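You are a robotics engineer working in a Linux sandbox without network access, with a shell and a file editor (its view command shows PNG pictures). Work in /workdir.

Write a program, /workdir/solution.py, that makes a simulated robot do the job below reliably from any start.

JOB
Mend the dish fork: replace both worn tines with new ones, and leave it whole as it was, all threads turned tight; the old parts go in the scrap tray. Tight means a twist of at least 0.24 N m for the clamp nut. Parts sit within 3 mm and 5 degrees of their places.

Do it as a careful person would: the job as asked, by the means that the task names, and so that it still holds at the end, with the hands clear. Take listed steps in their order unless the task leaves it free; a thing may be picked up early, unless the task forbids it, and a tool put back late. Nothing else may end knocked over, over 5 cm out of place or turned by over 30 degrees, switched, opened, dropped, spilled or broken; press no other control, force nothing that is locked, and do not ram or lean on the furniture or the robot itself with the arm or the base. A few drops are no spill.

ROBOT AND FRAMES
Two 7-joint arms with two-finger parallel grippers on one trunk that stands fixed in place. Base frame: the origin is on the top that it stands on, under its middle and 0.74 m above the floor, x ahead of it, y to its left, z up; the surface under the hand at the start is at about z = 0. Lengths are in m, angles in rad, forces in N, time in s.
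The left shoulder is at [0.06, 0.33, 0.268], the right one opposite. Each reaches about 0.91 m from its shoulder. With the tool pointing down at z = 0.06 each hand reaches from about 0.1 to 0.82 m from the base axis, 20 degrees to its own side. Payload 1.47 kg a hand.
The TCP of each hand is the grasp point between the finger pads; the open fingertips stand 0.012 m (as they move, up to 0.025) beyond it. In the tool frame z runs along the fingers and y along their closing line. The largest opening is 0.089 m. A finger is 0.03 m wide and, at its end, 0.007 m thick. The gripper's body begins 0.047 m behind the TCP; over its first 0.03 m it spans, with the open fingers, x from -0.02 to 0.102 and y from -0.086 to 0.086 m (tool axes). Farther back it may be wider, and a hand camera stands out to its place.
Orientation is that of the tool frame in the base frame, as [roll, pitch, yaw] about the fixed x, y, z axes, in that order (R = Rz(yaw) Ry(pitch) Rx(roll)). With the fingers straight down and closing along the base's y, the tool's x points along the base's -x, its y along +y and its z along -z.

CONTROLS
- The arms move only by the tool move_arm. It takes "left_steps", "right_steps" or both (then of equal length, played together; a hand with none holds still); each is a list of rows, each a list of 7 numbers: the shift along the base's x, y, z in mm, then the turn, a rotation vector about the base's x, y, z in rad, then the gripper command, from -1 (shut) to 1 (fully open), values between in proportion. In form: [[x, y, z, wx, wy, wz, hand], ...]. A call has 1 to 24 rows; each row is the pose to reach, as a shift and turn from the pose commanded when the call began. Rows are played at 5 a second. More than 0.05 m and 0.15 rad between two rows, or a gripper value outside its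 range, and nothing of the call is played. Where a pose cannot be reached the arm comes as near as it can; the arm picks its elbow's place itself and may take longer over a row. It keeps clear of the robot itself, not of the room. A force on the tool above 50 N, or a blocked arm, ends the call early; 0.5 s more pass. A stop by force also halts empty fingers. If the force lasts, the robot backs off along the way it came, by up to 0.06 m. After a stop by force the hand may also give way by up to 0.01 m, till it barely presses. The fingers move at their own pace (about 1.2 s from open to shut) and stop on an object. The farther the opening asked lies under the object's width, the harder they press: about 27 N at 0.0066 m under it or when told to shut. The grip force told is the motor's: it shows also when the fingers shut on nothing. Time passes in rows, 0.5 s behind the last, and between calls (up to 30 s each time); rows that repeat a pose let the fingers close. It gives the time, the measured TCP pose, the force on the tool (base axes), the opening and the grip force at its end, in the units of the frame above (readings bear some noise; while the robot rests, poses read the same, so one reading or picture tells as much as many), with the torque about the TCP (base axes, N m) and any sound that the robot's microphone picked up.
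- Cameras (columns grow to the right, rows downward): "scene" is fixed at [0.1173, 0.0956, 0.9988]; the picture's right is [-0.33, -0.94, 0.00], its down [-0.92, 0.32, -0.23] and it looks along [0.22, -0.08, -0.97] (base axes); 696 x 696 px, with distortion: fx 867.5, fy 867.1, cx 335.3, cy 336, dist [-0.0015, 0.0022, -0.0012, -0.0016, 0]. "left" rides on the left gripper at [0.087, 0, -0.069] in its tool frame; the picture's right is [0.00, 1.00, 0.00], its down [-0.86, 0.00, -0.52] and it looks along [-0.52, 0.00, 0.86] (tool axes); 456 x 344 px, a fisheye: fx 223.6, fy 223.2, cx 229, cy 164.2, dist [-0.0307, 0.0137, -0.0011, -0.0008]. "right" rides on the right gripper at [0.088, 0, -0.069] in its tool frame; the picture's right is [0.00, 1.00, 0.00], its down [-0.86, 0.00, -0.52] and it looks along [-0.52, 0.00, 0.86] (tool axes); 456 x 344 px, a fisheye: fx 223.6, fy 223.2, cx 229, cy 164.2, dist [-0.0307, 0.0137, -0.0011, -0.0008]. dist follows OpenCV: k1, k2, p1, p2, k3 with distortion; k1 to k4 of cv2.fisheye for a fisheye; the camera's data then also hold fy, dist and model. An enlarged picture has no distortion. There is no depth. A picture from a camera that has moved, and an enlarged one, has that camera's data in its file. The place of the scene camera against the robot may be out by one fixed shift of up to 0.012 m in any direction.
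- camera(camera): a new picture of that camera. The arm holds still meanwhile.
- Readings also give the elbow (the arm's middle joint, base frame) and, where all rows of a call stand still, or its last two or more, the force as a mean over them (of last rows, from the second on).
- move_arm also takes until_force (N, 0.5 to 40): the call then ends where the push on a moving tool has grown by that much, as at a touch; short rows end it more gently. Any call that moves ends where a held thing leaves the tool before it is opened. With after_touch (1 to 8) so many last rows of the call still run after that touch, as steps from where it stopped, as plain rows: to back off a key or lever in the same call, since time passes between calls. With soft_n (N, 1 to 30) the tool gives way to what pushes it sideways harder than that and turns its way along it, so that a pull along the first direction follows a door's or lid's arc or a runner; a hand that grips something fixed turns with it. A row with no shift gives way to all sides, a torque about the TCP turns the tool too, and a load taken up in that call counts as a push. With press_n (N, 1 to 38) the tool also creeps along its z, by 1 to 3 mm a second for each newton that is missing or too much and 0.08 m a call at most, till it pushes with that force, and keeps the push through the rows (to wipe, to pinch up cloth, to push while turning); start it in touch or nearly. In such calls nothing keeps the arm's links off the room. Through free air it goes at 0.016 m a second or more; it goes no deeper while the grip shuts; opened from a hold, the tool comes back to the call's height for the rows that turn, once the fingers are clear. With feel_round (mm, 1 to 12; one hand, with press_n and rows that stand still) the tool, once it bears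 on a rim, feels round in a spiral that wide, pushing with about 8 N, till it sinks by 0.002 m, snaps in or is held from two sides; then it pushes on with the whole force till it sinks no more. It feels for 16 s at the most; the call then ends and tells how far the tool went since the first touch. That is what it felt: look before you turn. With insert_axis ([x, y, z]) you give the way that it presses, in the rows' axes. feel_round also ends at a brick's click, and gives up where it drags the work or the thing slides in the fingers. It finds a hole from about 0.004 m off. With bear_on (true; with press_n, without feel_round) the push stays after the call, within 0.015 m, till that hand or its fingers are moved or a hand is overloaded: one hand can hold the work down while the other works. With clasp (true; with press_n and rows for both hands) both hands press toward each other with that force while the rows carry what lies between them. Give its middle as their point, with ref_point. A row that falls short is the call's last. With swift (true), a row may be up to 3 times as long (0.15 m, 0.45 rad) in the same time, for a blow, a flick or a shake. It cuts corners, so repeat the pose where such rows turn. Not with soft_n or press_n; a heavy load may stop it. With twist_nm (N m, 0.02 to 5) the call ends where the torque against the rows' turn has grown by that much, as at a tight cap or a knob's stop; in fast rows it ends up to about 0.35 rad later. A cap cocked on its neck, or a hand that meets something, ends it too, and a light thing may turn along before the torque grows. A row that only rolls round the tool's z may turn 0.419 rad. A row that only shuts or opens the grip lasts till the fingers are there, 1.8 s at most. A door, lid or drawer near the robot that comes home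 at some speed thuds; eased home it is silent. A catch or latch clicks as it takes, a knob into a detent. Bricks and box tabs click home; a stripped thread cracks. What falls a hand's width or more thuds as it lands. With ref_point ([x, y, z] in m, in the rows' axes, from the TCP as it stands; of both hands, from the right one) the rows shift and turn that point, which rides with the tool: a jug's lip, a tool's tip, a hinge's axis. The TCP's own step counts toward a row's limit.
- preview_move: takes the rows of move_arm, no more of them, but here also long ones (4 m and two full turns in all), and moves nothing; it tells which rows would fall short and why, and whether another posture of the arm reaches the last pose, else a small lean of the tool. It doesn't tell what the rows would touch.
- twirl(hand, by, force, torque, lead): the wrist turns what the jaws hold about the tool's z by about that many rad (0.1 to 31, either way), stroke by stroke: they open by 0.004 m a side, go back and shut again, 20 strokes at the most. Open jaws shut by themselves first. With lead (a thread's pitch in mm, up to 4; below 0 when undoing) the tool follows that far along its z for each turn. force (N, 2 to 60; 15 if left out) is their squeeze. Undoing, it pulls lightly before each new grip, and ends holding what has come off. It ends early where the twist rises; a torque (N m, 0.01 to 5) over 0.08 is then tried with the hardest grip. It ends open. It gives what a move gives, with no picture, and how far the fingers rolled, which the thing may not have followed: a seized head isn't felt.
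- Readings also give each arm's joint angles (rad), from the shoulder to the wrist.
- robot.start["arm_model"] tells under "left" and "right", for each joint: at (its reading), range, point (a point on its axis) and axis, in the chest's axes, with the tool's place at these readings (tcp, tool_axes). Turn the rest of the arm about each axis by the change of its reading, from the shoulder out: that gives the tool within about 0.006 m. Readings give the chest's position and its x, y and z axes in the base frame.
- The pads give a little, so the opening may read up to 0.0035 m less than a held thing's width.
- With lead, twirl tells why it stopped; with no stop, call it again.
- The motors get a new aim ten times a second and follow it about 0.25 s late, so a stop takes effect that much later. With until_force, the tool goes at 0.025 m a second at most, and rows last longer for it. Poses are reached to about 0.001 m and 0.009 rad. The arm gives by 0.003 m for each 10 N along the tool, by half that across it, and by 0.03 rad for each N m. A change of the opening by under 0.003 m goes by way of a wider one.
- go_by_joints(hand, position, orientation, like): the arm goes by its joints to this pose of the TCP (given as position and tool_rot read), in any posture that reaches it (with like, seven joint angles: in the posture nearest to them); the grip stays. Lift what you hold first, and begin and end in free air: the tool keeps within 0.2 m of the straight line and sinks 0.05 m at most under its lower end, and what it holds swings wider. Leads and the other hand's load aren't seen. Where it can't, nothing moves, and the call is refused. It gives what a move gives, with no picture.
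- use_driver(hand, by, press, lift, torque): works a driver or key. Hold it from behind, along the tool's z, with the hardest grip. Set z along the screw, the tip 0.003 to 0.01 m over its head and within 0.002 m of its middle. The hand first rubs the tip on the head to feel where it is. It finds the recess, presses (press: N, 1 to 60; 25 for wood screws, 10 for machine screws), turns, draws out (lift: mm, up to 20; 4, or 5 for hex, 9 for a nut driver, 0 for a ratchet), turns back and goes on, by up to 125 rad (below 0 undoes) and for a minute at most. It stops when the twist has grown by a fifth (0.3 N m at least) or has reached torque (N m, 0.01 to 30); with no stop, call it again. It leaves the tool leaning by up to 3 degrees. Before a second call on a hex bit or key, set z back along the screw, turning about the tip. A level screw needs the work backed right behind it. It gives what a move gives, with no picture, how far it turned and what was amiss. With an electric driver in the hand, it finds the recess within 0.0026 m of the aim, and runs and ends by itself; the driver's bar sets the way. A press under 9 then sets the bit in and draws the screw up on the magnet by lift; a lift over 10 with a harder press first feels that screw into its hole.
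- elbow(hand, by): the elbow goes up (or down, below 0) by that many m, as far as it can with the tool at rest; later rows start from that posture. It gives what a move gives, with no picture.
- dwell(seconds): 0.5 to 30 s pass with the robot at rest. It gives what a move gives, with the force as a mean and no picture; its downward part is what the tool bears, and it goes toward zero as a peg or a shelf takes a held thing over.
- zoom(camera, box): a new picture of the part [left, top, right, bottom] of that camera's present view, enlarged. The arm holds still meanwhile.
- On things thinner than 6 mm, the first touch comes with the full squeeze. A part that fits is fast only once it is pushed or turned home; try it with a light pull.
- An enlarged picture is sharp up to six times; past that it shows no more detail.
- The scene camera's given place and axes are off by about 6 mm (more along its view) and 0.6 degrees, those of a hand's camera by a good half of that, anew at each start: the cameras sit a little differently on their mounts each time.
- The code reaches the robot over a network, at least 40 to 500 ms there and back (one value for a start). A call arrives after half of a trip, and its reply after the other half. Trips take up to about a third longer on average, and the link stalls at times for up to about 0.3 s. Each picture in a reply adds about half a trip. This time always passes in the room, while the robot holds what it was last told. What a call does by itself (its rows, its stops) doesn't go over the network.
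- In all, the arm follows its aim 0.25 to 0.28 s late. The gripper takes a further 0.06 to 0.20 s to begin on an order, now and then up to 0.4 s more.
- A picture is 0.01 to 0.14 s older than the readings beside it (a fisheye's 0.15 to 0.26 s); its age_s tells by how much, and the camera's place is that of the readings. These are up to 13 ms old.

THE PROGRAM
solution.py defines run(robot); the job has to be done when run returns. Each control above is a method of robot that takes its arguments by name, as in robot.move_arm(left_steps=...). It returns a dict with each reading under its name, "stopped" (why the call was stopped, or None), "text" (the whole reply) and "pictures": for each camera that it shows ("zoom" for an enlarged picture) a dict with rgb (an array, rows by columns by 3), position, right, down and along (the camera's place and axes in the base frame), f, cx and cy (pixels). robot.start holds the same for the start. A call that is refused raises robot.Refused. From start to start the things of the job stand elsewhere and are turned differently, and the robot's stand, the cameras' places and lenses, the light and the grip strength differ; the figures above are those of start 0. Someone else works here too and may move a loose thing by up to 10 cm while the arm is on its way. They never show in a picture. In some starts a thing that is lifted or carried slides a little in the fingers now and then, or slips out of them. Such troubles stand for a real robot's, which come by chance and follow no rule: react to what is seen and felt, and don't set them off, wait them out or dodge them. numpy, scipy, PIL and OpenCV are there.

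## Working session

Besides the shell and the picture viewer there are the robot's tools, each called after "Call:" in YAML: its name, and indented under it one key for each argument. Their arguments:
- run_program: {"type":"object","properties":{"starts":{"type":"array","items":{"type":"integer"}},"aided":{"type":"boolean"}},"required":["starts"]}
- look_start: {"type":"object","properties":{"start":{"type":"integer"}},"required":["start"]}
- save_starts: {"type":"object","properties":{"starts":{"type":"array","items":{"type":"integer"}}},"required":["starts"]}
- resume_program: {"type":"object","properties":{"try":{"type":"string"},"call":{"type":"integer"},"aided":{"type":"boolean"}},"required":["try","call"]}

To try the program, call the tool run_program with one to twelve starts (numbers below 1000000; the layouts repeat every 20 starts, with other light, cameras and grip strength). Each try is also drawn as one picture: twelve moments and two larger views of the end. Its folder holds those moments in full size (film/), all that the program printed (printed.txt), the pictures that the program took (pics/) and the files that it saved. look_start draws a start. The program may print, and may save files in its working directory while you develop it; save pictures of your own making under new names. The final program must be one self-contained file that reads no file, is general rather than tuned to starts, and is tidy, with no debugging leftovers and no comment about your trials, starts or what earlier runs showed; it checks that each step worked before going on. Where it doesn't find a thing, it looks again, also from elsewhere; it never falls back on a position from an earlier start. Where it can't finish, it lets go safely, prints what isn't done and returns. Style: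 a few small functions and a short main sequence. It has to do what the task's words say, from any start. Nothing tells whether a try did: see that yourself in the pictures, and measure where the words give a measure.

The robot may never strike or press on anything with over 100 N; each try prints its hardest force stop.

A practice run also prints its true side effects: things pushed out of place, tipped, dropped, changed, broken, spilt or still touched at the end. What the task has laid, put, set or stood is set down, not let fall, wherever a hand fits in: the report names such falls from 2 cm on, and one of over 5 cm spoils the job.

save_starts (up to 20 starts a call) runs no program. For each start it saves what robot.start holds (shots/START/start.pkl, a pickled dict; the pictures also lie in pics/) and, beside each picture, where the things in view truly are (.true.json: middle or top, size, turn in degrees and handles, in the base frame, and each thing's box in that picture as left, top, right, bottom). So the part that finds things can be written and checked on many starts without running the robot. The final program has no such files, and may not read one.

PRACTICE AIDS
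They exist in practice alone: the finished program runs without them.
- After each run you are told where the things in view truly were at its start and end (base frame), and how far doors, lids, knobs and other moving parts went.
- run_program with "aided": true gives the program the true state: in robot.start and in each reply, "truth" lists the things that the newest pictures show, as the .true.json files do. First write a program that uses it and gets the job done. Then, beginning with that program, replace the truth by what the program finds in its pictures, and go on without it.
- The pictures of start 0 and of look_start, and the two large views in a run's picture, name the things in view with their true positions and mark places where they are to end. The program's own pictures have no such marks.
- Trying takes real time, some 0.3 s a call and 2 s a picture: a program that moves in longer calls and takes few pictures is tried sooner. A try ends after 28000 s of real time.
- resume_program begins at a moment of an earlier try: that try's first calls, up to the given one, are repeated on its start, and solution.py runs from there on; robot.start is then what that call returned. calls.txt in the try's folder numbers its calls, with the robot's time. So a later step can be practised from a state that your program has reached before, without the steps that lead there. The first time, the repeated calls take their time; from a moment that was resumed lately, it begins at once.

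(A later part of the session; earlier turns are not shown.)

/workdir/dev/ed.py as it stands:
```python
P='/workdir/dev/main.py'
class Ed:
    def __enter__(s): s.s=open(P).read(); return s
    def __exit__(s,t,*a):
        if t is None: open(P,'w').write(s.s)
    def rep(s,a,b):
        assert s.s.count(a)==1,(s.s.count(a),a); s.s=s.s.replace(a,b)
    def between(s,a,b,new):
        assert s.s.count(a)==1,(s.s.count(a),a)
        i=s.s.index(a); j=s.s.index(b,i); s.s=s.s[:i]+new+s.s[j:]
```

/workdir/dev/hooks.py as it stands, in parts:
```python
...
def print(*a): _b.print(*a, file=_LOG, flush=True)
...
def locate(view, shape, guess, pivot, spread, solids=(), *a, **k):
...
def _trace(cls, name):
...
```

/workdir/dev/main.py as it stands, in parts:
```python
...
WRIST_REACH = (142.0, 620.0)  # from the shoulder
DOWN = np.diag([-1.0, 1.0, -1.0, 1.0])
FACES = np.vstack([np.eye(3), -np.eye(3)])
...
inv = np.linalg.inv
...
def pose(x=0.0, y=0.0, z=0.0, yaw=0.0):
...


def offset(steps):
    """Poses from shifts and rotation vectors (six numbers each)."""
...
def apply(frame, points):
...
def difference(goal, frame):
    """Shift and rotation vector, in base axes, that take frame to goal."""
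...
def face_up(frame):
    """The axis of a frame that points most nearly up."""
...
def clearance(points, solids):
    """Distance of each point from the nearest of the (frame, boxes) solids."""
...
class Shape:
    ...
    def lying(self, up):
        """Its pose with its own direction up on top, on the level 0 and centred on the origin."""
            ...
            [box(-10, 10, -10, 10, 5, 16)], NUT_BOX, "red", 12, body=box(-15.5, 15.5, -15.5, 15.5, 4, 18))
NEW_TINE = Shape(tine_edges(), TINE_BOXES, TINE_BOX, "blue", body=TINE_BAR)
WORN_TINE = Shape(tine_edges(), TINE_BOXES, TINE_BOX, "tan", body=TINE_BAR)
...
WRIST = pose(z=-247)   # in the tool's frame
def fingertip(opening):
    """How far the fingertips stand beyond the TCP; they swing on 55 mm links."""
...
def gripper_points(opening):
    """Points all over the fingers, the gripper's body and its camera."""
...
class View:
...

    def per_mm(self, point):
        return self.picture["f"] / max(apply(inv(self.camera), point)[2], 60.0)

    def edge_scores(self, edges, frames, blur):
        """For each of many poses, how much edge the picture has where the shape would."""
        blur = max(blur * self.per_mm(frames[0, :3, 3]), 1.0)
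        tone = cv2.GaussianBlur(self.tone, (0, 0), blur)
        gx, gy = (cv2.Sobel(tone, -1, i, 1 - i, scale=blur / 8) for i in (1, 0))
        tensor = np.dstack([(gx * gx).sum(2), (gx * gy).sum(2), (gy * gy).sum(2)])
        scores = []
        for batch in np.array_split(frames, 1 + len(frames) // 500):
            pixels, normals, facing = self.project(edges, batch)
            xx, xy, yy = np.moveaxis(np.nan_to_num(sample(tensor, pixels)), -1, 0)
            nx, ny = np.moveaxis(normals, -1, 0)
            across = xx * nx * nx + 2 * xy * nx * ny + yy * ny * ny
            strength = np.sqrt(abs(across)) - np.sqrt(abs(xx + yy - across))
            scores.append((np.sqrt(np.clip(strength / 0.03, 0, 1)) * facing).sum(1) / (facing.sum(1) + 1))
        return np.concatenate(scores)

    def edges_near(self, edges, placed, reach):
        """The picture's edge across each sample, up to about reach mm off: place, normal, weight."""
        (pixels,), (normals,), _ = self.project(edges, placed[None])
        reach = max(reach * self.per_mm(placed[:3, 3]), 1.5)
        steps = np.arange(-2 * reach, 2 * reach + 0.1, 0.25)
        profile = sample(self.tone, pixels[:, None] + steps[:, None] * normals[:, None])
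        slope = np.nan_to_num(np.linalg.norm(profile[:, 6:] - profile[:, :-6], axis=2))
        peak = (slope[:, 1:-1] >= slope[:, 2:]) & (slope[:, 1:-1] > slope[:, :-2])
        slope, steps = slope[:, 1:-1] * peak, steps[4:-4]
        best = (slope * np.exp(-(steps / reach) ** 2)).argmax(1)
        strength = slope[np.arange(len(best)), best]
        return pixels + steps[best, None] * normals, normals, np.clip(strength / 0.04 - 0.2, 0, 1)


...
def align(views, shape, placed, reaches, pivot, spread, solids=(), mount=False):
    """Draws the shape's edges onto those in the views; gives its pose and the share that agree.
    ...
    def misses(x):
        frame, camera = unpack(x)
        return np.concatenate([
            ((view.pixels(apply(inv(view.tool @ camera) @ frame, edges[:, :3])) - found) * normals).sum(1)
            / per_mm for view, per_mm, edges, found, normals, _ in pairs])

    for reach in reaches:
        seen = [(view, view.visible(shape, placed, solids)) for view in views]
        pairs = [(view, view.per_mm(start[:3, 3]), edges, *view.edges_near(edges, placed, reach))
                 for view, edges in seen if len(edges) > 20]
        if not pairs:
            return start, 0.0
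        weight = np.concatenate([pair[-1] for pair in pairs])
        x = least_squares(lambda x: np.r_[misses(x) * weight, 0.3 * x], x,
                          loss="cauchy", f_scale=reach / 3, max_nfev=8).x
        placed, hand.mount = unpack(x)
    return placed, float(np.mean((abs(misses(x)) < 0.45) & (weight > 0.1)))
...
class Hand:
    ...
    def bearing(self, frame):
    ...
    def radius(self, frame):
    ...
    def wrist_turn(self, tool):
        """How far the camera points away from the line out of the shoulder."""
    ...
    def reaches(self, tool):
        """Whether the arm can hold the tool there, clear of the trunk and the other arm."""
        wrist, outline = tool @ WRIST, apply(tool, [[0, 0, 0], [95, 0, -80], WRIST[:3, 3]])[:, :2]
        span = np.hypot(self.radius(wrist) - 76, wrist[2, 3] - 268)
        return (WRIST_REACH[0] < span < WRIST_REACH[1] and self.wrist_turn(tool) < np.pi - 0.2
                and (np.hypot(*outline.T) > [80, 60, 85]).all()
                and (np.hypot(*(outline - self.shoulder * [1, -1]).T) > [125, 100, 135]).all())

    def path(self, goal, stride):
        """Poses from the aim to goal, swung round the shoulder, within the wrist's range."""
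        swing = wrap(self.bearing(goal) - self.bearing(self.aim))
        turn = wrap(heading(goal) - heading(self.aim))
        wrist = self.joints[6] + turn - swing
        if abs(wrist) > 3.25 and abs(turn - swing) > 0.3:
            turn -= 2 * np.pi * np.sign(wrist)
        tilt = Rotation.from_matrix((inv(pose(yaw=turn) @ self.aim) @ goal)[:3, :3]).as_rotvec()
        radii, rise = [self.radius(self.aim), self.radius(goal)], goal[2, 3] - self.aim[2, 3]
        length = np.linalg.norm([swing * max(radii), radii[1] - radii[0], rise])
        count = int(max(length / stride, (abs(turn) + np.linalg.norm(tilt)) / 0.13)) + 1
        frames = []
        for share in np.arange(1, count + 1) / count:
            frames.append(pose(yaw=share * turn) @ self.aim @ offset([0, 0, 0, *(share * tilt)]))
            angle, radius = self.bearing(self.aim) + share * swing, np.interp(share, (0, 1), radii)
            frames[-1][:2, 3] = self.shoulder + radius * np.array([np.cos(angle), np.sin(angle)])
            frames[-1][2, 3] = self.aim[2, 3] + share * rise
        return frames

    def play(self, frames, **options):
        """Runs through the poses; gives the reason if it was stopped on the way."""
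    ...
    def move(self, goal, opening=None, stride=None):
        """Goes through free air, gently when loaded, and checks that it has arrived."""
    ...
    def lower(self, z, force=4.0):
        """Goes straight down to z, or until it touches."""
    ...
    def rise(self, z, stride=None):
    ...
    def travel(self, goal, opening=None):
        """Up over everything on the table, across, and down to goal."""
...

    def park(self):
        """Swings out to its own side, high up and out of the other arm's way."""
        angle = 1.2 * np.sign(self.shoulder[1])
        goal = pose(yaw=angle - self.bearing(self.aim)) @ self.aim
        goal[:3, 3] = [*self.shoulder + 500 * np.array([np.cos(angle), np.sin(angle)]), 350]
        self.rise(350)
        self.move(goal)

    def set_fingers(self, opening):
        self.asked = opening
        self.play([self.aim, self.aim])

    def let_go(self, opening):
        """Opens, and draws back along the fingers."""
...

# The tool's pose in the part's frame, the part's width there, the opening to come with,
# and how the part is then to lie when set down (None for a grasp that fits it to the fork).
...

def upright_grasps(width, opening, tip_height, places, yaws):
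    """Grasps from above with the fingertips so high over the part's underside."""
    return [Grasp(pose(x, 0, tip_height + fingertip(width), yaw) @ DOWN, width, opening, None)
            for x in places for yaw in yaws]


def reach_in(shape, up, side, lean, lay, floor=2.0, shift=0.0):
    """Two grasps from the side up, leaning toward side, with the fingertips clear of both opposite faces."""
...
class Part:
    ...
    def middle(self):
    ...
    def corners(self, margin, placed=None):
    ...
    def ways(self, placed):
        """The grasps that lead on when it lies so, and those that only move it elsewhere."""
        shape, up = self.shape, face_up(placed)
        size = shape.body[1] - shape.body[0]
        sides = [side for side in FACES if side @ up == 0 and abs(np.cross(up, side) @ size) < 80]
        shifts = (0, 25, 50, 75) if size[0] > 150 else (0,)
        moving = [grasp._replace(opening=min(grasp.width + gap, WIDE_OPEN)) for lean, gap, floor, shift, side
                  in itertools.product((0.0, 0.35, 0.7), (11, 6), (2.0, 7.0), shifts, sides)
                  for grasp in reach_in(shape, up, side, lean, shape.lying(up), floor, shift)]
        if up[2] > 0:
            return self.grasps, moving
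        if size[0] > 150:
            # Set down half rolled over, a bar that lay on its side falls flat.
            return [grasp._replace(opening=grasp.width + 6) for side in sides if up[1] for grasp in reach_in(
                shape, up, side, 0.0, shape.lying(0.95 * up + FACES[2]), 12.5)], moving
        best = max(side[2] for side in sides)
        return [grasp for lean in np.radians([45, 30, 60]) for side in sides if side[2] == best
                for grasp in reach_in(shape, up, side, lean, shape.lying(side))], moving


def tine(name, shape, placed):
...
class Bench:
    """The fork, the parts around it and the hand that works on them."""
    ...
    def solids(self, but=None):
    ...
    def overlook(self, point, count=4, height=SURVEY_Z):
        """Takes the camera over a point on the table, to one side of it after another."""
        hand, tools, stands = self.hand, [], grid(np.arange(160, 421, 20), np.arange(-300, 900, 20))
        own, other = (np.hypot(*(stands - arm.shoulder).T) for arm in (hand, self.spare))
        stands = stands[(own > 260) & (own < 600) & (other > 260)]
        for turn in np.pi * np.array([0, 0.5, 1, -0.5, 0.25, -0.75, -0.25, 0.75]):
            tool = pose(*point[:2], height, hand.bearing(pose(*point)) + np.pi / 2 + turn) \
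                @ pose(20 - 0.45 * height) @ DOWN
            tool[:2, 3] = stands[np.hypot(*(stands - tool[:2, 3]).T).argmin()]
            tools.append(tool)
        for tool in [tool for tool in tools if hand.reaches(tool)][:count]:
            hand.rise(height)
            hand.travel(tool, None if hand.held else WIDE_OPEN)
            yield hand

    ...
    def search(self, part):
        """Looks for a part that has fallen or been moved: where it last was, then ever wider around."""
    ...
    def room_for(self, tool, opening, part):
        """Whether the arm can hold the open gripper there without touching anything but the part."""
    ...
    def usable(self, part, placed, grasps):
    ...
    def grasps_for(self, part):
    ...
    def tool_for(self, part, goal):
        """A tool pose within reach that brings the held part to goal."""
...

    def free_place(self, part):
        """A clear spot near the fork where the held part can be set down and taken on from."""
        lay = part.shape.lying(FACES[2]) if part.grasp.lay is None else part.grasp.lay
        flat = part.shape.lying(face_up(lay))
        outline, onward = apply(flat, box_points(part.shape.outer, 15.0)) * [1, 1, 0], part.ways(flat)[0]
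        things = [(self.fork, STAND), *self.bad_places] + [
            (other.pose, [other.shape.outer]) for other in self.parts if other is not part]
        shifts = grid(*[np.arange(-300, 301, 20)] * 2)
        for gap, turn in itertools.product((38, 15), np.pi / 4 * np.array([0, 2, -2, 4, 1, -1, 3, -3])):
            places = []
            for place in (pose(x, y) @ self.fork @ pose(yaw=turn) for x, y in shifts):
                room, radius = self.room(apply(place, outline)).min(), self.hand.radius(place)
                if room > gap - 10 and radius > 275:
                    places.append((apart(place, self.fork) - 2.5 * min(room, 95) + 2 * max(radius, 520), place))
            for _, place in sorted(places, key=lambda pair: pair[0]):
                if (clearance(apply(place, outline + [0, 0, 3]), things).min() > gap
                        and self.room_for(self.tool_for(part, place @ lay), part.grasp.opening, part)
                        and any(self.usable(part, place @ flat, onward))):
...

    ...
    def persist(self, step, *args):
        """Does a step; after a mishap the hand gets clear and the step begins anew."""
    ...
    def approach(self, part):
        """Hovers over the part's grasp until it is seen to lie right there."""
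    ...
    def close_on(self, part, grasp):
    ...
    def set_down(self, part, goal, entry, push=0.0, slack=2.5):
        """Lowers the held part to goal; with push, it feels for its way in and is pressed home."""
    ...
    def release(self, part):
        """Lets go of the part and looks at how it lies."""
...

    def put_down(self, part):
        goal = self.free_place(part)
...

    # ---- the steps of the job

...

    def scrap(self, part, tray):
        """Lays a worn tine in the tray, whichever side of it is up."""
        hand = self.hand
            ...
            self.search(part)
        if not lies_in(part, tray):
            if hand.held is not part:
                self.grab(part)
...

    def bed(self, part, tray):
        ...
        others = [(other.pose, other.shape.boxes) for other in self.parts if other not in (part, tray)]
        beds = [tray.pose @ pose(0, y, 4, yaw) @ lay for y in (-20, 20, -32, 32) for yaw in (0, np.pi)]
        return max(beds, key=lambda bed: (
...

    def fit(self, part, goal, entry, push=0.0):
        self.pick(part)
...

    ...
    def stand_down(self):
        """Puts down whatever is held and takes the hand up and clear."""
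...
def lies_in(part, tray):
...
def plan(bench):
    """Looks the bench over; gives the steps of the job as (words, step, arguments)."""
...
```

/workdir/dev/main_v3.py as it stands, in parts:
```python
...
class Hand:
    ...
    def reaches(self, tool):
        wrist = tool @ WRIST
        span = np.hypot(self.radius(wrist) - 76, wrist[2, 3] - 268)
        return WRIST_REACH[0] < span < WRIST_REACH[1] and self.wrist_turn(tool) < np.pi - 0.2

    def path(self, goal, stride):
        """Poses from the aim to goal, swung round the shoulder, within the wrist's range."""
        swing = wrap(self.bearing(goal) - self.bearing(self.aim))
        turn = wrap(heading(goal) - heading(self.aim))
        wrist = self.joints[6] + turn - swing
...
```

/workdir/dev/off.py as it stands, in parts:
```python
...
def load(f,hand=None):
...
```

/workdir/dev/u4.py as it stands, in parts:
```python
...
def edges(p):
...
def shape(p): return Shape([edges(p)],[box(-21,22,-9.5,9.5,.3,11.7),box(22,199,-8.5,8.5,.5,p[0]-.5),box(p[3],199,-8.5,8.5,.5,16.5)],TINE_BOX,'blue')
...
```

View /workdir/tmp/u.png

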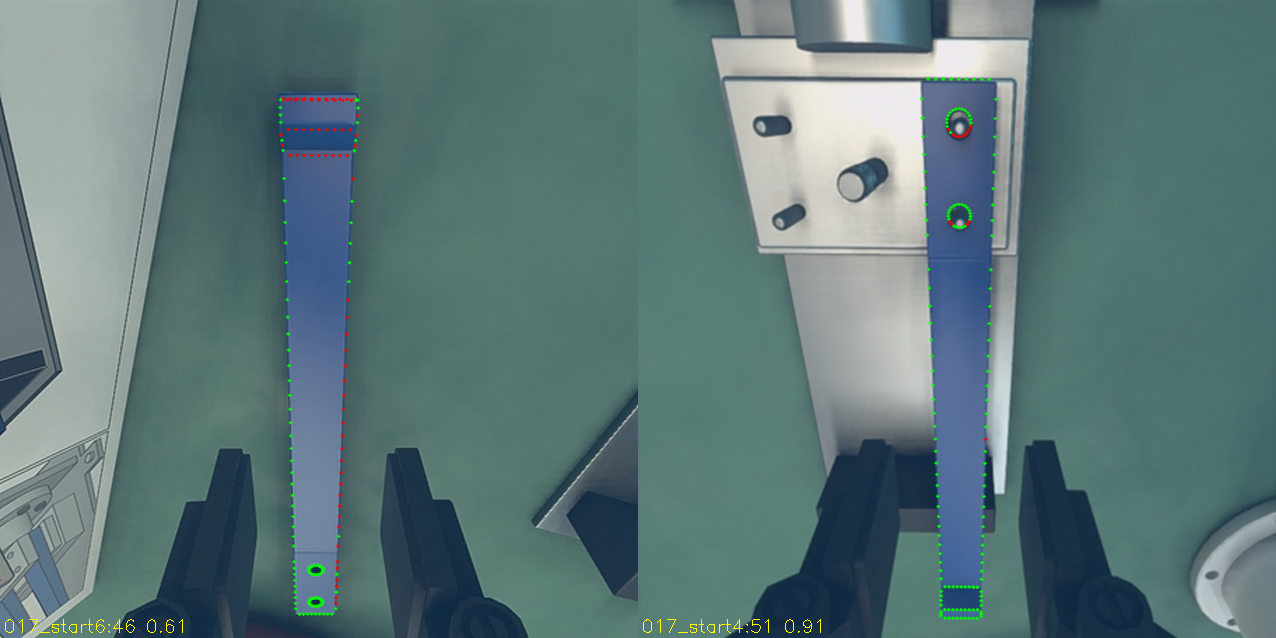

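```bash
cd /workdir/dev; python - <<'E'
from ed import *
with Ed() as e:
    e.rep('''    def per_mm(self, point):
        return self.picture["f"] / max(apply(inv(self.camera), point)[2], 60.0)
''','''    def per_mm(self, edges, placed):
        """Pixels to the mm at the edges' middling distance."""
        return self.picture["f"] / max(np.median(apply(inv(self.camera) @ placed, edges[:, :3])[:, 2]), 60.0)
''')
    e.rep('self.per_mm(frames[0, :3, 3])','self.per_mm(edges, frames[0])')
    e.rep('self.per_mm(placed[:3, 3])','self.per_mm(edges, placed)')
    e.rep('view.per_mm(start[:3, 3])','view.per_mm(edges, placed)')
E
sed -i 's/view.per_mm(placed\[:3, \?3\])/view.per_mm(ed,placed)/' off.py hooks.py; grep -n per_mm off.py hooks.py | cut -c1-120
cat > u6.py <<'E'
from off import *
import sys
for run in sys.argv[1:]:
  for f in sorted(glob.glob(f'/workdir/runs/{run}/fit_*.pkl')):
    d=pickle.load(open(f,'rb'))
    if d['shape']=='FORK': continue
    d=load(f); sh=getattr(M,d['shape']); p,s=locate(d['view'],sh,d['guess'],d['pivot'],d['spread'],d['solids'])
    df=np.linalg.norm(apply(p,sh.middle)[:2]-apply(d['placed'],sh.middle)[:2])
    print(f[-6:-4],d['shape'][:3]+('H' if d['held'] else ''),f"{100*d['share']:.0f}>{100*s:.0f}",f'd{df:.1f}' if df>.15 else '',end='|')
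  print()
E
(OMP_NUM_THREADS=1 python u6.py 017_start4 > ../tmp/a.txt 2>&1 & OMP_NUM_THREADS=1 python u6.py 017_start6 > ../tmp/b.txt 2>&1; wait); cat ../tmp/a.txt ../tmp/b.txt
```

```text
off.py:36:            ok=np.hypot(*(a-b))<0.45*view.per_mm(ed,placed) and c>0.1
hooks.py:19:            ok = np.hypot(*(a - b)) < 0.45 * view.per_mm(ed,placed) and c > 0.1
13 HOO 98>98 |14 HOOH 93>94 |15 HOOH 94>88 |16 HOO 100>100 |17 NUT 97>97 |18 NUTH 93>94 |19 NUTH 92>95 |20 NUT 98>99 |21 PLA 100>100 |22 PLAH 99>99 |23 PLAH 99>99 |24 PLA 97>98 |25 WOR 97>94 |26 WOR 61>52 d11.8|27 TRAH 17>24 d0.2|29 TRAH 86>88 d2.2|30 WORH 99>98 |31 WORH 99>99 |32 WOR 100>100 |33 WOR 64>56 d4.8|34 WOR 95>90 |35 WOR 52>48 d6.6|36 TRAH 88>88 |37 WORH 98>99 |38 WORH 98>99 |39 WOR 100>100 |40 WOR 63>57 d4.8|41 NEW 87>94 |42 NEW 39>51 d7.3|43 NEWH 93>98 d0.3|44 NEWH 96>98 |46 NEWH 96>98 d0.2|47 NEWH 98>98 |49 NEWH 94>98 d0.4|50 NEWH 97>98 |51 NEW 90>88 |52 NEW 59>54 d11.3|53 NEW 72>91 d0.3|54 NEW 36>44 d4.6|55 NEWH 95>96 |56 NEWH 92>96 |57 NEW 90>87 d0.7|58 NEW 57>56 d4.6|59 PLA 97>99 |60 PLAH 100>100 |61 PLAH 100>100 |62 PLA 98>98 |63 NUT 99>100 |64 NUTH 93>95 |65 NUTH 97>97 |66 NUT 97>98 |67 HOO 100>100 |68 HOOH 91>94 |69 HOOH 91>94 |70 HOO 99>99 |
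13 HOO 100>100 |14 HOOH 94>95 |15 HOOH 91>95 |16 HOO 100>100 |17 NUT 95>97 |18 NUTH 92>92 |19 NUTH 92>93 |20 NUT 96>98 |21 PLA 100>100 |22 PLAH 97>97 |23 PLAH 97>97 |24 PLA 100>100 |25 WOR 98>90 |26 WOR 59>52 |27 TRAH 87>88 |28 WORH 100>100 |29 WORH 100>100 |30 WOR 100>95 |31 WOR 64>56 d4.0|32 WOR 98>95 |33 WOR 54>48 d4.4|34 TRAH 87>86 |35 WORH 100>100 |36 WORH 100>100 |37 WOR 100>94 |38 WOR 63>53 d0.6|39 NEW 85>95 d0.3|40 NEW 40>47 d3.9|41 NEWH 93>97 d0.2|42 NEWH 97>97 |43 NEW 93>88 d0.4|44 NEW 52>46 d1.4|45 NEW 48>61 d0.2|46 NEW 69>72 d0.7|47 NEWH 98>99 d0.2|48 NEWH 97>99 |49 NEW 84>89 d0.5|50 NEW 54>47 d3.8|51 PLA 97>97 |52 PLAH 100>100 |53 PLAH 100>100 |54 PLA 100>100 |55 NUT 98>99 |56 NUTH 92>92 |57 NUTH 93>93 |58 NUT 97>98 |59 HOO 98>100 |60 HOOH 90>95 |61 HOOH 92>94 |62 HOO 94>99 |
```

```bash
cd /workdir/dev; cat > u8.py <<'E'
from off import *
import sys
res=[]
for run in sorted(glob.glob('/workdir/runs/01[4789]_*'))[int(sys.argv[1])::2]:
  fs=sorted(glob.glob(f'{run}/fit_*.pkl')); prev=None
  for f in fs:
    d=pickle.load(open(f,'rb'))
    if d['shape']!='NEW_TINE' or d['held'] or d['guess'][2,3]>1 or d['guess'][2,2]<.99: prev=None; continue
    if prev is None: prev=f; continue
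    out=[]
    for g in (prev,f):
        d=load(g); sh=NEW_TINE; p,s=locate(d['view'],sh,d['guess'],d['pivot'],d['spread'],d['solids'])
        s2=align([d['view']],sh,p,(1.0,0.7,0.5),d['pivot'],(2,2,2,0,0,0.02),d['solids'])[1]; out.append((s,s2))
    out=np.array(out); prev=None; print(run.split('/')[-1].replace('start',''),f[-6:-4],(100*out.T).round().astype(int).ravel(),end='|',flush=True)
E
(OMP_NUM_THREADS=1 python u8.py 0 > ../tmp/a.txt 2>&1 & OMP_NUM_THREADS=1 python u8.py 1 > ../tmp/b.txt 2>&1; wait); cat ../tmp/a.txt ../tmp/b.txt | sed 's/  */ /g'
```

```text
014_1 35 [93 41 92 52]|014_1 42 [79 53 95 56]|014_14 35 [89 46 98 49]|014_14 40 [65 84 61 82]|014_14 42 [74 66 88 64]|014_17 33 [52 73 52 77]|014_17 35 [ 91 52 100 49]|014_17 40 [55 77 53 77]|014_17 42 [82 48 97 48]|017_4 42 [94 51 93 51]|017_4 54 [91 44 91 39]|018_2 59 [95 55 92 55]|018_5 92 [95 36 95 43]|018_8 16 [92 48 92 51]|019_13 42 [60 82 62 86]|019_13 50 [62 46 64 51]|019_13 56 [83 43 80 42]|019_16 52 [87 39 88 47]|019_6 44 [92 43 89 61]|019_6 50 [53 83 54 79]|019_8 42 [95 45 95 52]|014_10 40 [83 44 93 48]|014_10 45 [54 80 53 72]|014_10 47 [85 58 97 58]|014_16 35 [82 42 92 51]|014_16 40 [77 45 91 53]|014_2 35 [98 55 99 54]|014_2 38 [86 55 92 57]|014_2 43 [55 77 55 86]|014_2 45 [90 58 98 60]|014_4 37 [82 55 88 51]|014_4 42 [82 50 89 48]|014_4 45 [10 4 13 4]|014_4 47 [ 9 16 9 19]|014_4 49 [83 44 94 51]|014_6 35 [83 51 95 63]|014_9 35 [85 52 97 56]|014_9 40 [89 52 97 57]|017_6 40 [95 47 89 63]|017_6 46 [61 72 62 83]|018_14 49 [100 49 100 51]|018_14 57 [81 57 95 56]|018_14 61 [95 46 95 49]|018_3 33 [95 38 92 44]|018_7 57 [83 46 83 53]|018_9 45 [96 58 95 58]|018_9 49 [80 41 80 41]|019_14 40 [99 49 99 47]|019_2 42 [96 55 94 56]|019_2 48 [56 81 58 80]|019_5 47 [80 37 94 44]|019_7 51 [100 45 97 41]|019_9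 44 [97 61 97 61]|019_9 50 [94 53 96 55]|
```

```bash
cd /workdir/dev; python - <<'E'
from ed import *
with Ed() as e:
    e.between('        guesses = [part.pose]\n','        part.lost = share < 0.55','''        shape, solids, guesses = part.shape, self.solids(part), [part.pose]
        if len(shape.twins) == 1:
            guesses.append(pivot @ pose(yaw=np.pi) @ inv(pivot) @ part.pose)
        placed, share = max((locate(view, shape, guess, pivot, spread, solids) for guess in guesses), key=lambda fit:
                            align([view], shape, fit[0], (1.0, 0.7, 0.5), pivot, (2, 2, 2, 0, 0, 0.02), solids)[1])
''')
E
ls ../runs/020_start7 ../runs/020_start7/film; tail -c 900 ../runs/020_start7/printed.txt; python -c "
import cv2; im=cv2.imread('/workdir/runs/020_start7/film.png'); print(im.shape); cv2.imwrite('/workdir/tmp/u.png',cv2.resize(im,None,fx=1000/im.shape[1],fy=1000/im.shape[1],interpolation=cv2.INTER_AREA))"
```

```text
../runs/020_start7:
calls.txt
film
film.png
pics
printed.txt
scene.jpg
solution.py

../runs/020_start7/film:
00_0s.png
01_6s.png
02_12s.png
03_18s.png
04_24s.png
05_29s.png
06_39s.png
07_45s.png
08_50s.png
09_55s.png
10_59s.png
11_59s.png
ad about the base axes)
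arm 30 150a 160b 170b 160b | 120a 150b 170b 150b | - 150b 160b 150b | 320b 330b 320b 140b
arm 140 170a 160a 200a 160a | 140a 140a 170a 140a | 120a 150a 160a 150a | 120a 150a 160a 150a
arm 230 160a 190a 210a 190a | 140a 160a 170a 160a | - 150a 160a 140a | - 140a 150a 140a
post 30 240b 240b 240b 240b | 60b 110b 120b 110b | 60b 110b 120b 110b | 70b 110b 120b 110b
post 140 240a 240a 240a 240a | 40b 70b 90b 70b | 30b 70b 90b 70b | 40b 70b 90b 70b
post 230 240a 240a 60b 240a | - 40b 60b 40b | - 50b 60b 50b | - 40b - 40b
parked [-0.1745, -0.8387, 0.35] [-1.951, 0.312, -0.065, 1.292, 0.019, 1.541, -0.014] None
arm 30 120a 160b 170b 160b | - 150b 170b 150b | - 150b 160b 150b | 320b 330b 320b 140b
arm 140 140a 150a 160a 140a | 120a 150a 160a 150a | 120a 150a 160a 150a | 120a 150a 160a 150a
arm 230 120a 160a 170a 150a | - 140a 150a 140a | - 140a 150a 140a | - 150a 160a 150a
(1000, 1280, 3)
```

View /workdir/tmp/u.png

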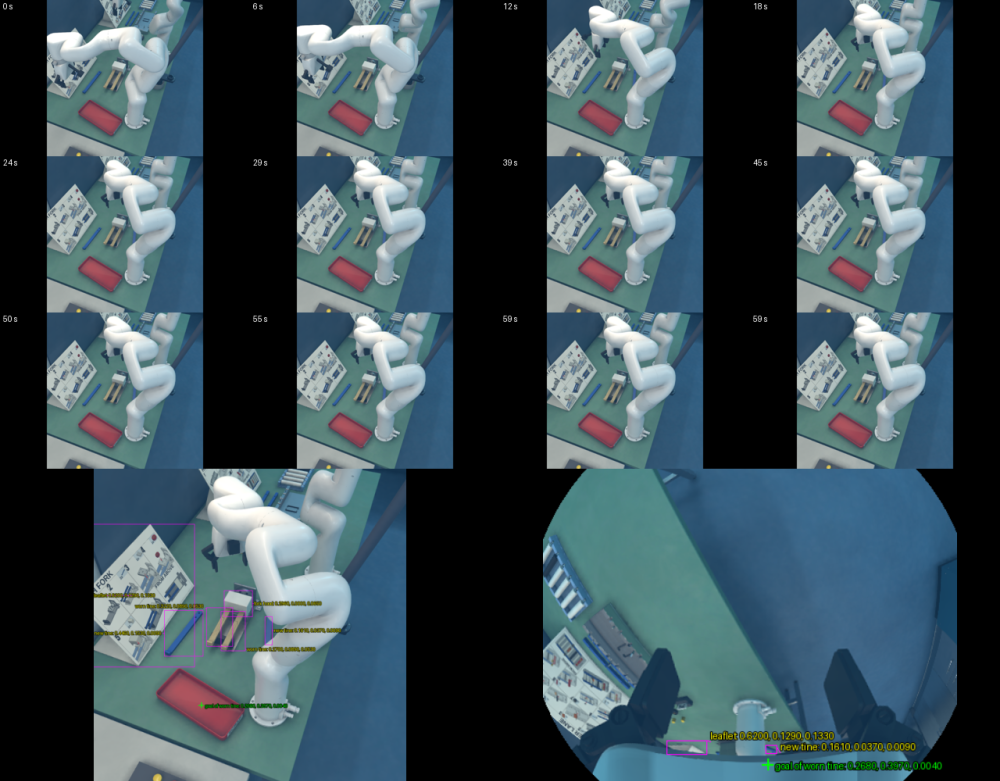

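```bash
cd /workdir/runs/019_start7; awk '/^scrap worn/{p=1} /^fit new/{p=0} p' log.txt | grep -vE "refine" | sed -E 's/ rot .* o / o /; s/ Tz .* ez [0-9.]+//; s/ d \[.*//' | cut -c1-150 | grep -vE "move l.*g 0 F" | tail -42
```

```text
  fit 36 WORN_TINE (358.4,395.9,56.8 yaw 167.0 up [-0.03 -0.    1.  ]) share 0.99
    #152 498s move l [290.9 411.4  64.4] o 20.1 g 28 F [0.7, -0.4, -0.4]  
    #153 500s move l [290.8 411.3  64.2] o 20.1 g 28 F [0.0, 0.3, 0.4]  
    #154 501s move l [290.7 412.4  64. ] o 20.1 g 27 F [0.5, 0.6, -0.9]  
    #155 505s move l [291.  412.5  35.2] o 20.1 g 28 F [-0.7, -0.2, 0.1] {'until_force': 4.0} ['stopped in row 16 (left hand): the force on the tool c
  down worn tine short 3.5
  fit 37 WORN_TINE (359.4,396.3,5.9 yaw 167.0 up [0. 0. 1.]) share 0.84
  fit 38 WORN_TINE (185.8,436.5,5.9 yaw -13.0 up [0. 0. 1.]) share 0.51
scrap worn tine [sim 508 real 846]
  fit 39 WORN_TINE (269.5,0.2,45.0 yaw 89.8 up [0. 0. 1.]) share 0.97
  fit 40 WORN_TINE (270.1,171.8,45.0 yaw -90.2 up [0. 0. 1.]) share 0.51
close_on worn tine [sim 516 real 857]
    #165 523s move l [270.7  69.6  69.4] o 20.2 g 28 F [0.1, -0.3, 0.2]  
    #166 526s move l [270.9  70.2  98.5] o 20.2 g 28 F [0.6, -0.2, -0.1]  
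    #167 527s move l [269.4  71.  138.5] o 20.2 g 28 F [-0.6, -0.4, 0.1]  
DROP worn tine [294. 144. 124.]
TROUBLE 41 the worn tine has left the fingers
    #172 533s move l [299.6 124.  169.2] o 0.0 g 22 F [-0.4, 0.5, 0.3] {'until_force': 15} 
scrap worn tine [sim 533 real 880]
search worn tine [sim 533 real 880]
    #173 534s move l [300.5 123.4 208.7] o 0.0 g 22 F [0.0, 0.8, 0.8]  
scan 42 close WORN_TINE [305. 125.  55.]
FOUND 42 [300. 125.  56.] tilt 90 s0.54 true 90 e6
  fit 43 WORN_TINE (292.8,35.9,55.6 yaw 79.8 up [-0. -1.  0.]) share 0.66
  fit 44 WORN_TINE (315.0,212.8,55.6 yaw -101.1 up [-0. -1.  0.]) share 0.60
close_on worn tine [sim 566 real 957]
    #187 575s move l [303.6 124.9  81.7] o 11.2 g 28 F [-0.5, 0.1, 0.0]  
WAY worn tine up [-0. -1.  0.] to [ 0.  -0.7  0.7] tool [-0.  0. -1.]
    #188 577s move l [302.6 124.7 109.4] o 11.2 g 28 F [0.7, 0.5, -1.5]  
    #189 579s move l [304.  124.6 151.2] o 11.2 g 28 F [-0.4, -0.1, -1.2]  
    #190 584s move l [321.7 338.7 149.8] o 11.2 g 28 F [0.3, -0.4, -0.8]  
    #191 588s move l [275.  424.5 149.9] o 11.2 g 28 F [-0.1, -0.8, -0.7]  
  fit 45 TRAY (267.7,397.1,-0.0 yaw 167.0 up [0. 0. 1.]) share 0.89
set_down worn tine [sim 588 real 988]
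    #193 590s move l [272.7 424.5  92.2] o 11.2 g 29 F [-0.1, 0.8, -0.5]  
  fit 46 WORN_TINE (188.7,438.5,62.4 yaw -13.6 up [-0.   -1.   -0.01]) share 0.78
  fit 47 WORN_TINE (176.3,441.4,64.8 yaw -13.3 up [-0.1  -1.   -0.01]) share 0.88
    #195 593s move l [279.8 424.7  83.4] o 11.2 g 28 F [-0.9, 0.0, -1.1]  
    #196 596s move l [280.6 423.5  59.5] o 11.2 g 28 F [0.3, 0.0, 0.0] {'until_force': 4.0} ['stopped in row 15 (left hand): the force on the tool cha
  down worn tine short 8.6
  fit 48 WORN_TINE (181.8,441.1,20.8 yaw -13.1 up [-0. -1.  0.]) share 0.76
  fit 49 WORN_TINE (362.0,413.4,20.8 yaw 167.6 up [-0. -1.  0.]) share 0.51
```

```bash
cd /workdir/dev; python - <<'E'
from ed import *
with Ed() as e:
    # parking and keep-outs
    e.between('    def park(self):','    def set_fingers','''    def park(self):
        """Swings out to its own side, high up and with its elbow out of the other arm's way."""
        angle = np.sign(self.shoulder[1]) * np.array([0.9, 1.8])
        near, far = (pose(*self.shoulder, 350, yaw) @ pose(radius) for yaw, radius in zip(angle, (290, 520)))
        self.rise(350)
        self.move(pose(*near[:3, 3], angle[0] - self.bearing(self.aim)) @ pose(*-self.aim[:3, 3]) @ self.aim)
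        with contextlib.suppress(self.robot.Refused):
            self.robot.go_by_joints(hand=self.side, position=(far[:3, 3] / 1000).tolist(),
                                    orientation=[np.pi, 0.0, angle[1]], like=[angle[1], 0.2, 0, 1.5, 0, 1.4, 0])

''')
    e.between('        wrist, outline = tool @ WRIST','    def path(self','''        wrist = tool @ WRIST
        outline = apply(tool, [[0, 0, 0], [0, 60, -40], [0, -60, -40], [95, 0, -80], WRIST[:3, 3]])[:, :2]
        span = np.hypot(self.radius(wrist) - 76, wrist[2, 3] - 268)
        return (WRIST_REACH[0] < span < WRIST_REACH[1] and self.wrist_turn(tool) < np.pi - 0.2
                and (np.hypot(*outline.T) > [75, 58, 58, 35, 75]).all()
                and (np.hypot(*(outline - self.shoulder * [1, -1]).T) > [125, 102, 102, 85, 142]).all())

''')
    e.rep('            hand.rise(height)\n','')
    # turning a tine over
    e.between("# The tool's pose in the part's frame",'def upright_grasps','''# The tool's pose in the part's frame, the part's width there, the opening to come with, how the part
# is then to lie when set down (None for a grasp that fits it to the fork), and whether to turn it end over end.
Grasp = namedtuple("Grasp", "tool width opening lay end_over", defaults=[False])


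''')
    e.rep('''        if size[0] > 150:
            # Set down''','''        if shape is NEW_TINE and up[2] < 0:
            return [grasp._replace(end_over=True) for floor in (3.0, 6.5) for side in sides
                    for grasp in reach_in(shape, up, side, 0.9, shape.lying(up), floor, 100)], moving
        if size[0] > 150:
            # Set down''')
    e.between('    def free_place(self, part):','        flat = part.shape.lying(face_up(lay))','''    def free_place(self, part, lay, tools):
        """A clear spot near the fork where the held part can lie as in lay and be taken on from.

        tools(goal) gives the poses of the tool that need room when it is set down at goal.
        """
''')
    e.rep('and self.room_for(self.tool_for(part, place @ lay), part.grasp.opening, part)','and all(self.room_for(tool, part.grasp.opening, part) for tool in tools(place @ lay))')
    e.between('    def put_down(self, part):','    # ---- the steps of the job','''    def turn_over(self, part):
        """Stands a tine that is held by one end on its other end, and draws it down flat, right side up."""
        hand, length, tip = self.hand, 190.0, pose(z=fingertip(part.grasp.width))
        by_lip = part.grasp.tool[0, 3] > part.shape.middle[0]
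        last = pose(*part.shape.middle[:2], 3, np.pi * by_lip) @ pose(-105) @ DOWN
        arc = [last @ offset([1.35 * length * (np.cos(slope) - 1), 0, -length * np.sin(slope), 0, -0.75 * slope, 0])
               @ inv(tip) for slope in np.linspace(1.3, 0, 48)]
        goal = self.free_place(part, part.shape.lying(FACES[2]), lambda goal: [goal @ tool for tool in arc[::-9]])
        self.bad_places.append((goal, [part.shape.outer]))
        hand.travel(pose(z=25) @ goal @ arc[0])
        hand.lower(hand.aim[2, 3] - 45, force=3.0)
        higher = difference(hand.aim, goal @ arc[0])[2]
        hand.play([pose(z=higher * share) @ goal @ tool for share, tool in zip(np.linspace(1, 0, 48), arc)],
                  until_force=25)
        part.pose = goal
        hand.let_go(part.grasp.opening)
        self.search(part)

    def put_down(self, part):
        if part.grasp.end_over:
            return self.turn_over(part)
        lay = part.shape.lying(FACES[2]) if part.grasp.lay is None else part.grasp.lay
        goal = self.free_place(part, lay, lambda goal: [self.tool_for(part, goal)])
        self.bad_places.append((goal, [part.shape.outer]))
        self.set_down(part, goal, 6, slack=5)
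        self.bad_places.pop()
        return self.release(part)

''')
    e.rep('''        if not lies_in(part, tray):
            if hand.held is not part:''','''        if not lies_in(part, tray) or part.misses < 2 and any(self.grasps_for(part)):
            if hand.held is not part:''')
    e.rep('''"""Lays a worn tine in the tray, whichever side of it is up."""''','''"""Lays a worn tine in the tray, whichever side of it is up; one that has fallen in is laid anew."""''')
    e.between('        beds = [tray.pose','    def fit(self','''        beds = [(rank, tray.pose @ pose(x, side * y, 4, yaw) @ lay)
                for rank, (x, y) in enumerate(((0, 22), (10, 22), (-10, 22), (10, 13), (-10, 13), (0, 32), (0, 0)))
                for side in (1, -1) for yaw in (0, np.pi)]

        def merit(rank, bed):
            tool, gap = bed @ inv(part.in_hand), clearance(part.corners(0, bed), others).min()
            return self.hand.reaches(tool), min(gap, 14), -rank, self.hand.radius(tool)

        return max(beds, key=lambda pair: merit(*pair))[1]

''')
E
cat > u9.py <<'E'
from off import *
sh=NEW_TINE; P=sh.lying(FACES[5]); part=tine('t',sh,P)
for g in part.ways(P)[0]:
    T=P@g.tool; tip=T@pose(z=fingertip(20)); pts=apply(T,gripper_points(g.opening))
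    print(apply(inv(P),tip[:3,3]).round(1),T[:3,0].round(2),T[:3,2].round(2),pts[:,2].min().round(1), 'low corner', apply(g.tool,[[-15,0,fingertip(20)]]).round(1))
E
python u9.py; python -c "
import pickle; s=pickle.load(open('/workdir/shots/0/start.pkl','rb')); print(s['arm_model']['left']['range'])"
```

```text
[165.5   0.    2.3] [0.62 0.   0.78] [ 0.78  0.   -0.62] 3.2 low corner [[174.8   0.   14. ]]
[165.5   0.    2.3] [-0.62  0.   -0.78] [ 0.78  0.   -0.62] -21.7 low corner [[156.2   0.   -9.5]]
[12.5  0.   2.3] [-0.62  0.    0.78] [-0.78  0.   -0.62] 3.2 low corner [[ 3.2  0.  14. ]]
[12.5  0.   2.3] [ 0.62  0.   -0.78] [-0.78  0.   -0.62] -21.7 low corner [[21.8  0.  -9.5]]
[165.5   0.   -1.2] [0.62 0.   0.78] [ 0.78  0.   -0.62] 6.7 low corner [[174.8   0.   10.5]]
[165.5   0.   -1.2] [-0.62  0.   -0.78] [ 0.78  0.   -0.62] -18.2 low corner [[156.2   0.  -13. ]]
[12.5  0.  -1.2] [-0.62  0.    0.78] [-0.78  0.   -0.62] 6.7 low corner [[ 3.2  0.  10.5]]
[12.5  0.  -1.2] [ 0.62  0.   -0.78] [-0.78  0.   -0.62] -18.2 low corner [[ 21.8   0.  -13. ]]
[[-3.05433, 3.05433], [-2.02458, 2.05949], [-3.05433, 3.05433], [-0.05236, 3.15905], [-3.05433, 3.05433], [-1.65806, 3.10669], [-3.05433, 3.05433]]
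```

```bash
cd /workdir/dev; sed -i 's/np.pi \* by_lip) @ pose(-105) @ DOWN/np.pi * by_lip) @ pose(-85) @ DOWN/' main.py; cat > e10.py <<'E'


_trace(Bench, 'turn_over')
def _scenario(robot):
    rng = np.random.default_rng(); bench = Bench(robot); steps = plan(bench); hand = bench.hand
    part = bench.parts[5]
    for mode in 'fdd':
        try:
            if mode == 'f':
                bench.approach(part); part.pose = part.pose @ pose(z=6) @ offset([0, 0, 0, np.pi, 0, 0]) @ pose(z=-6)
                gs = list(bench.usable(part, part.pose, part.ways(part.pose)[0]))
                if not gs: print('FAILED no swing grasp'); part.lost = True; bench.persist(bench.pick, part); continue
                bench.close_on(part, gs[0]); hand.rise(hand.aim[2, 3] + 28, stride=4.0); bench.persist(bench.turn_over, part)
            else:
                roll = offset([0, 0, 0, rng.choice([-1, 1]) * rng.uniform(0.6, 1.0), 0, 0])
                goal = bench.free_place(part, part.shape.lying(FACES[2]), lambda g: [pose(z=90) @ g @ roll @ inv(part.in_hand)])
                hand.travel(pose(z=rng.uniform(45, 110)) @ goal @ roll @ inv(part.in_hand)); hand.held = None
                hand.set_fingers(80); part.pose = hand.tool @ part.in_hand; part.lost = True; print('DROP'); hand.move(hand.aim @ pose(z=-60))
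            bench.persist(bench.pick, part); print('OK')
        except Trouble as t:
            print('FAILED', t); break
    bench.stand_down()
E
cat main.py hooks.py e10.py > ../solution.py
```

```text
(no output)
```

Call:
run_program:
  starts: [0,3,5,7,8,13]
  aided: true

```text
start 0: the program ran to its end; ended at 252 s after 98 calls; force stops 0; side effects: none; picture: runs/021_start0/film.png
truly, at the start (base frame, m): new tine middle [0.381, 0.048, 0.009], turned -82.0 degrees; new tine middle [0.437, 0.018, 0.009], turned 87.0 degrees; fork hood middle [0.296, -0.1, 0.065], turned -90.0 degrees; worn tine middle [0.27, -0.011, 0.053], turned -90.0 degrees; worn tine middle [0.322, -0.011, 0.053], turned -90.0 degrees; scrap tray top [0.356, 0.259, 0.004], turned -86.0 degrees; scrap tray middle [0.356, 0.259, 0.015], turned -86.0 degrees; leaflet middle [0.625, -0.03, 0.133], turned -90.0 degrees
truly, at the end (base frame, m): new tine middle [0.214, -0.099, 0.006], turned -95.0 degrees; new tine middle [0.437, 0.018, 0.009], turned 87.0 degrees; fork hood middle [0.296, -0.1, 0.065], turned -90.0 degrees; worn tine middle [0.27, -0.011, 0.053], turned -90.0 degrees; worn tine middle [0.322, -0.011, 0.053], turned -90.0 degrees

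start 3: the program ran to its end; ended at 445 s after 164 calls; force stops 0; side effects: none; picture: runs/021_start3/film.png
truly, at the start (base frame, m): new tine middle [0.369, 0.033, 0.009], turned -88.0 degrees; new tine middle [0.434, 0.057, 0.009], turned -89.0 degrees; fork hood middle [0.296, -0.1, 0.065], turned -90.0 degrees; worn tine middle [0.27, -0.011, 0.053], turned -90.0 degrees; worn tine middle [0.322, -0.011, 0.053], turned -90.0 degrees; scrap tray top [0.327, 0.318, 0.004], turned -77.0 degrees; leaflet middle [0.588, -0.07, 0.133], turned -90.0 degrees; scrap tray middle [0.327, 0.318, 0.015], turned -77.0 degrees
truly, at the end (base frame, m): new tine middle [0.116, -0.1, 0.009], turned -90.0 degrees; new tine middle [0.434, 0.057, 0.009], turned -89.0 degrees; fork hood middle [0.296, -0.1, 0.065], turned -90.0 degrees; worn tine middle [0.27, -0.011, 0.053], turned -90.0 degrees; worn tine middle [0.322, -0.011, 0.053], turned -90.0 degrees; scrap tray top [0.327, 0.318, 0.004], turned -77.0 degrees

start 5: the program ran to its end; ended at 485 s after 185 calls; force stops 0; side effects: none; picture: runs/021_start5/film.png
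truly, at the start (base frame, m): new tine middle [0.397, 0.176, 0.009], turned -88.0 degrees; new tine middle [0.458, 0.253, 0.009], turned 95.0 degrees; fork hood middle [0.296, 0.1, 0.065], turned -90.0 degrees; worn tine middle [0.27, 0.189, 0.053], turned -90.0 degrees; worn tine middle [0.322, 0.189, 0.053], turned -90.0 degrees; scrap tray top [0.263, 0.464, 0.004], turned -77.0 degrees; leaflet middle [0.604, 0.143, 0.133], turned -91.0 degrees; scrap tray middle [0.263, 0.464, 0.015], turned -77.0 degrees; stop pin middle [0.416, -0.25, 0.011], turned 90.0 degrees; stop pin middle [0.361, -0.25, 0.011], turned 90.0 degrees
truly, at the end (base frame, m): new tine middle [0.402, -0.06, 0.01], turned -77.0 degrees; new tine middle [0.458, 0.253, 0.009], turned 95.0 degrees; fork hood middle [0.296, 0.1, 0.065], turned -90.0 degrees; worn tine middle [0.27, 0.189, 0.053], turned -90.0 degrees; worn tine middle [0.322, 0.189, 0.053], turned -90.0 degrees; scrap tray top [0.263, 0.464, 0.004], turned -77.0 degrees; stop pin middle [0.416, -0.25, 0.011], turned 90.0 degrees; stop pin middle [0.361, -0.25, 0.011], turned 90.0 degrees; thumb nut middle [0.416, -0.31, 0.009], turned 90.0 degrees; leaflet middle [0.606, 0.145, 0.133], turned -91.0 degrees; thumb nut middle [0.356, -0.31, 0.009], turned 90.0 degrees; number tag middle [0.271, -0.36, 0.024], turned 0.0 degrees; tag holder middle [0.271, -0.36, 0.01], turned -90.0 degrees

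start 7: the program ran to its end; ended at 484 s after 193 calls; force stops 0; side effects: none; picture: runs/021_start7/film.png
truly, at the start (base frame, m): new tine middle [0.446, 0.153, 0.009], turned -96.0 degrees; new tine middle [0.161, 0.037, 0.009], turned -75.0 degrees; fork hood middle [0.296, 0.0, 0.065], turned -90.0 degrees; worn tine middle [0.27, 0.089, 0.053], turned -90.0 degrees; worn tine middle [0.322, 0.089, 0.053], turned -90.0 degrees; scrap tray top [0.268, 0.397, 0.004], turned -103.0 degrees; stop pin middle [0.416, -0.35, 0.011], turned 90.0 degrees; stop pin middle [0.361, -0.35, 0.011], turned 90.0 degrees; thumb nut middle [0.416, -0.41, 0.009], turned 90.0 degrees; thumb nut middle [0.356, -0.41, 0.009], turned 90.0 degrees; tag reader middle [0.356, -0.475, 0.008], turned -86.0 degrees; scrap tray middle [0.268, 0.397, 0.015], turned -103.0 degrees; stop bar middle [0.441, -0.5, 0.006], turned -2.0 degrees; number tag middle [0.271, -0.46, 0.024], turned 0.0 degrees; tag holder middle [0.271, -0.46, 0.01], turned -90.0 degrees; leaflet middle [0.62, 0.129, 0.133], turned -91.0 degrees
truly, at the end (base frame, m): new tine middle [0.446, 0.153, 0.009], turned -96.0 degrees; new tine middle [0.176, 0.06, 0.006], turned 90.0 degrees; fork hood middle [0.296, 0.0, 0.065], turned -90.0 degrees; worn tine middle [0.27, 0.089, 0.053], turned -90.0 degrees; worn tine middle [0.322, 0.089, 0.053], turned -90.0 degrees; scrap tray top [0.268, 0.397, 0.004], turned -103.0 degrees

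start 8: the program ran to its end; ended at 390 s after 162 calls; force stops 0; side effects: none; picture: runs/021_start8/film.png
truly, at the start (base frame, m): new tine middle [0.375, 0.275, 0.009], turned -91.0 degrees; new tine middle [0.429, 0.317, 0.009], turned -93.0 degrees; fork hood middle [0.296, 0.2, 0.065], turned -90.0 degrees; worn tine middle [0.27, 0.289, 0.053], turned -90.0 degrees; worn tine middle [0.322, 0.289, 0.053], turned -90.0 degrees; scrap tray top [0.246, 0.57, 0.004], turned -58.0 degrees; leaflet middle [0.603, 0.249, 0.133], turned -94.0 degrees; stop pin middle [0.361, -0.15, 0.011], turned 90.0 degrees; stop pin middle [0.416, -0.15, 0.011], turned 90.0 degrees; scrap tray middle [0.246, 0.57, 0.015], turned -58.0 degrees; thumb nut middle [0.416, -0.21, 0.009], turned 90.0 degrees; thumb nut middle [0.356, -0.21, 0.009], turned 90.0 degrees
truly, at the end (base frame, m): new tine middle [0.415, 0.04, 0.009], turned -89.0 degrees; new tine middle [0.429, 0.317, 0.009], turned -93.0 degrees; fork hood middle [0.296, 0.2, 0.065], turned -90.0 degrees; worn tine middle [0.27, 0.289, 0.053], turned -90.0 degrees; worn tine middle [0.322, 0.289, 0.053], turned -90.0 degrees; scrap tray top [0.246, 0.57, 0.004], turned -58.0 degrees; stop pin middle [0.416, -0.15, 0.011], turned 90.0 degrees; stop pin middle [0.361, -0.15, 0.011], turned 90.0 degrees; leaflet middle [0.603, 0.249, 0.133], turned -94.0 degrees; thumb nut middle [0.416, -0.21, 0.009], turned 90.0 degrees; thumb nut middle [0.356, -0.21, 0.009], turned 90.0 degrees; number tag middle [0.271, -0.26, 0.024], turned 0.0 degrees; tag reader middle [0.356, -0.275, 0.008], turned -86.0 degrees; tag holder middle [0.271, -0.26, 0.01], turned -90.0 degrees; stop bar middle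 [0.441, -0.3, 0.006], turned -2.0 degrees

start 13: the program ran to its end; ended at 373 s after 157 calls; force stops 1, the hardest at 70 N; side effects: none; picture: runs/021_start13/film.png
truly, at the start (base frame, m): new tine middle [0.382, 0.179, 0.009], turned 104.0 degrees; new tine middle [0.463, 0.115, 0.009], turned -85.0 degrees; fork hood middle [0.296, 0.0, 0.065], turned -90.0 degrees; worn tine middle [0.27, 0.089, 0.053], turned -90.0 degrees; worn tine middle [0.322, 0.089, 0.053], turned -90.0 degrees; scrap tray top [0.367, 0.411, 0.004], turned -74.0 degrees; leaflet middle [0.615, 0.077, 0.133], turned -90.0 degrees; scrap tray middle [0.367, 0.411, 0.015], turned -74.0 degrees; stop pin middle [0.416, -0.35, 0.011], turned 90.0 degrees; stop pin middle [0.361, -0.35, 0.011], turned 90.0 degrees
truly, at the end (base frame, m): new tine middle [0.417, -0.12, 0.009], turned -90.0 degrees; new tine middle [0.463, 0.115, 0.009], turned -85.0 degrees; fork hood middle [0.296, 0.0, 0.065], turned -90.0 degrees; worn tine middle [0.27, 0.089, 0.053], turned -90.0 degrees; worn tine middle [0.322, 0.089, 0.053], turned -90.0 degrees; scrap tray top [0.367, 0.411, 0.004], turned -74.0 degrees; leaflet middle [0.615, 0.077, 0.133], turned -90.0 degrees; number tag middle [0.271, -0.46, 0.024], turned 0.0 degrees; tag holder middle [0.271, -0.46, 0.01], turned -90.0 degrees
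```

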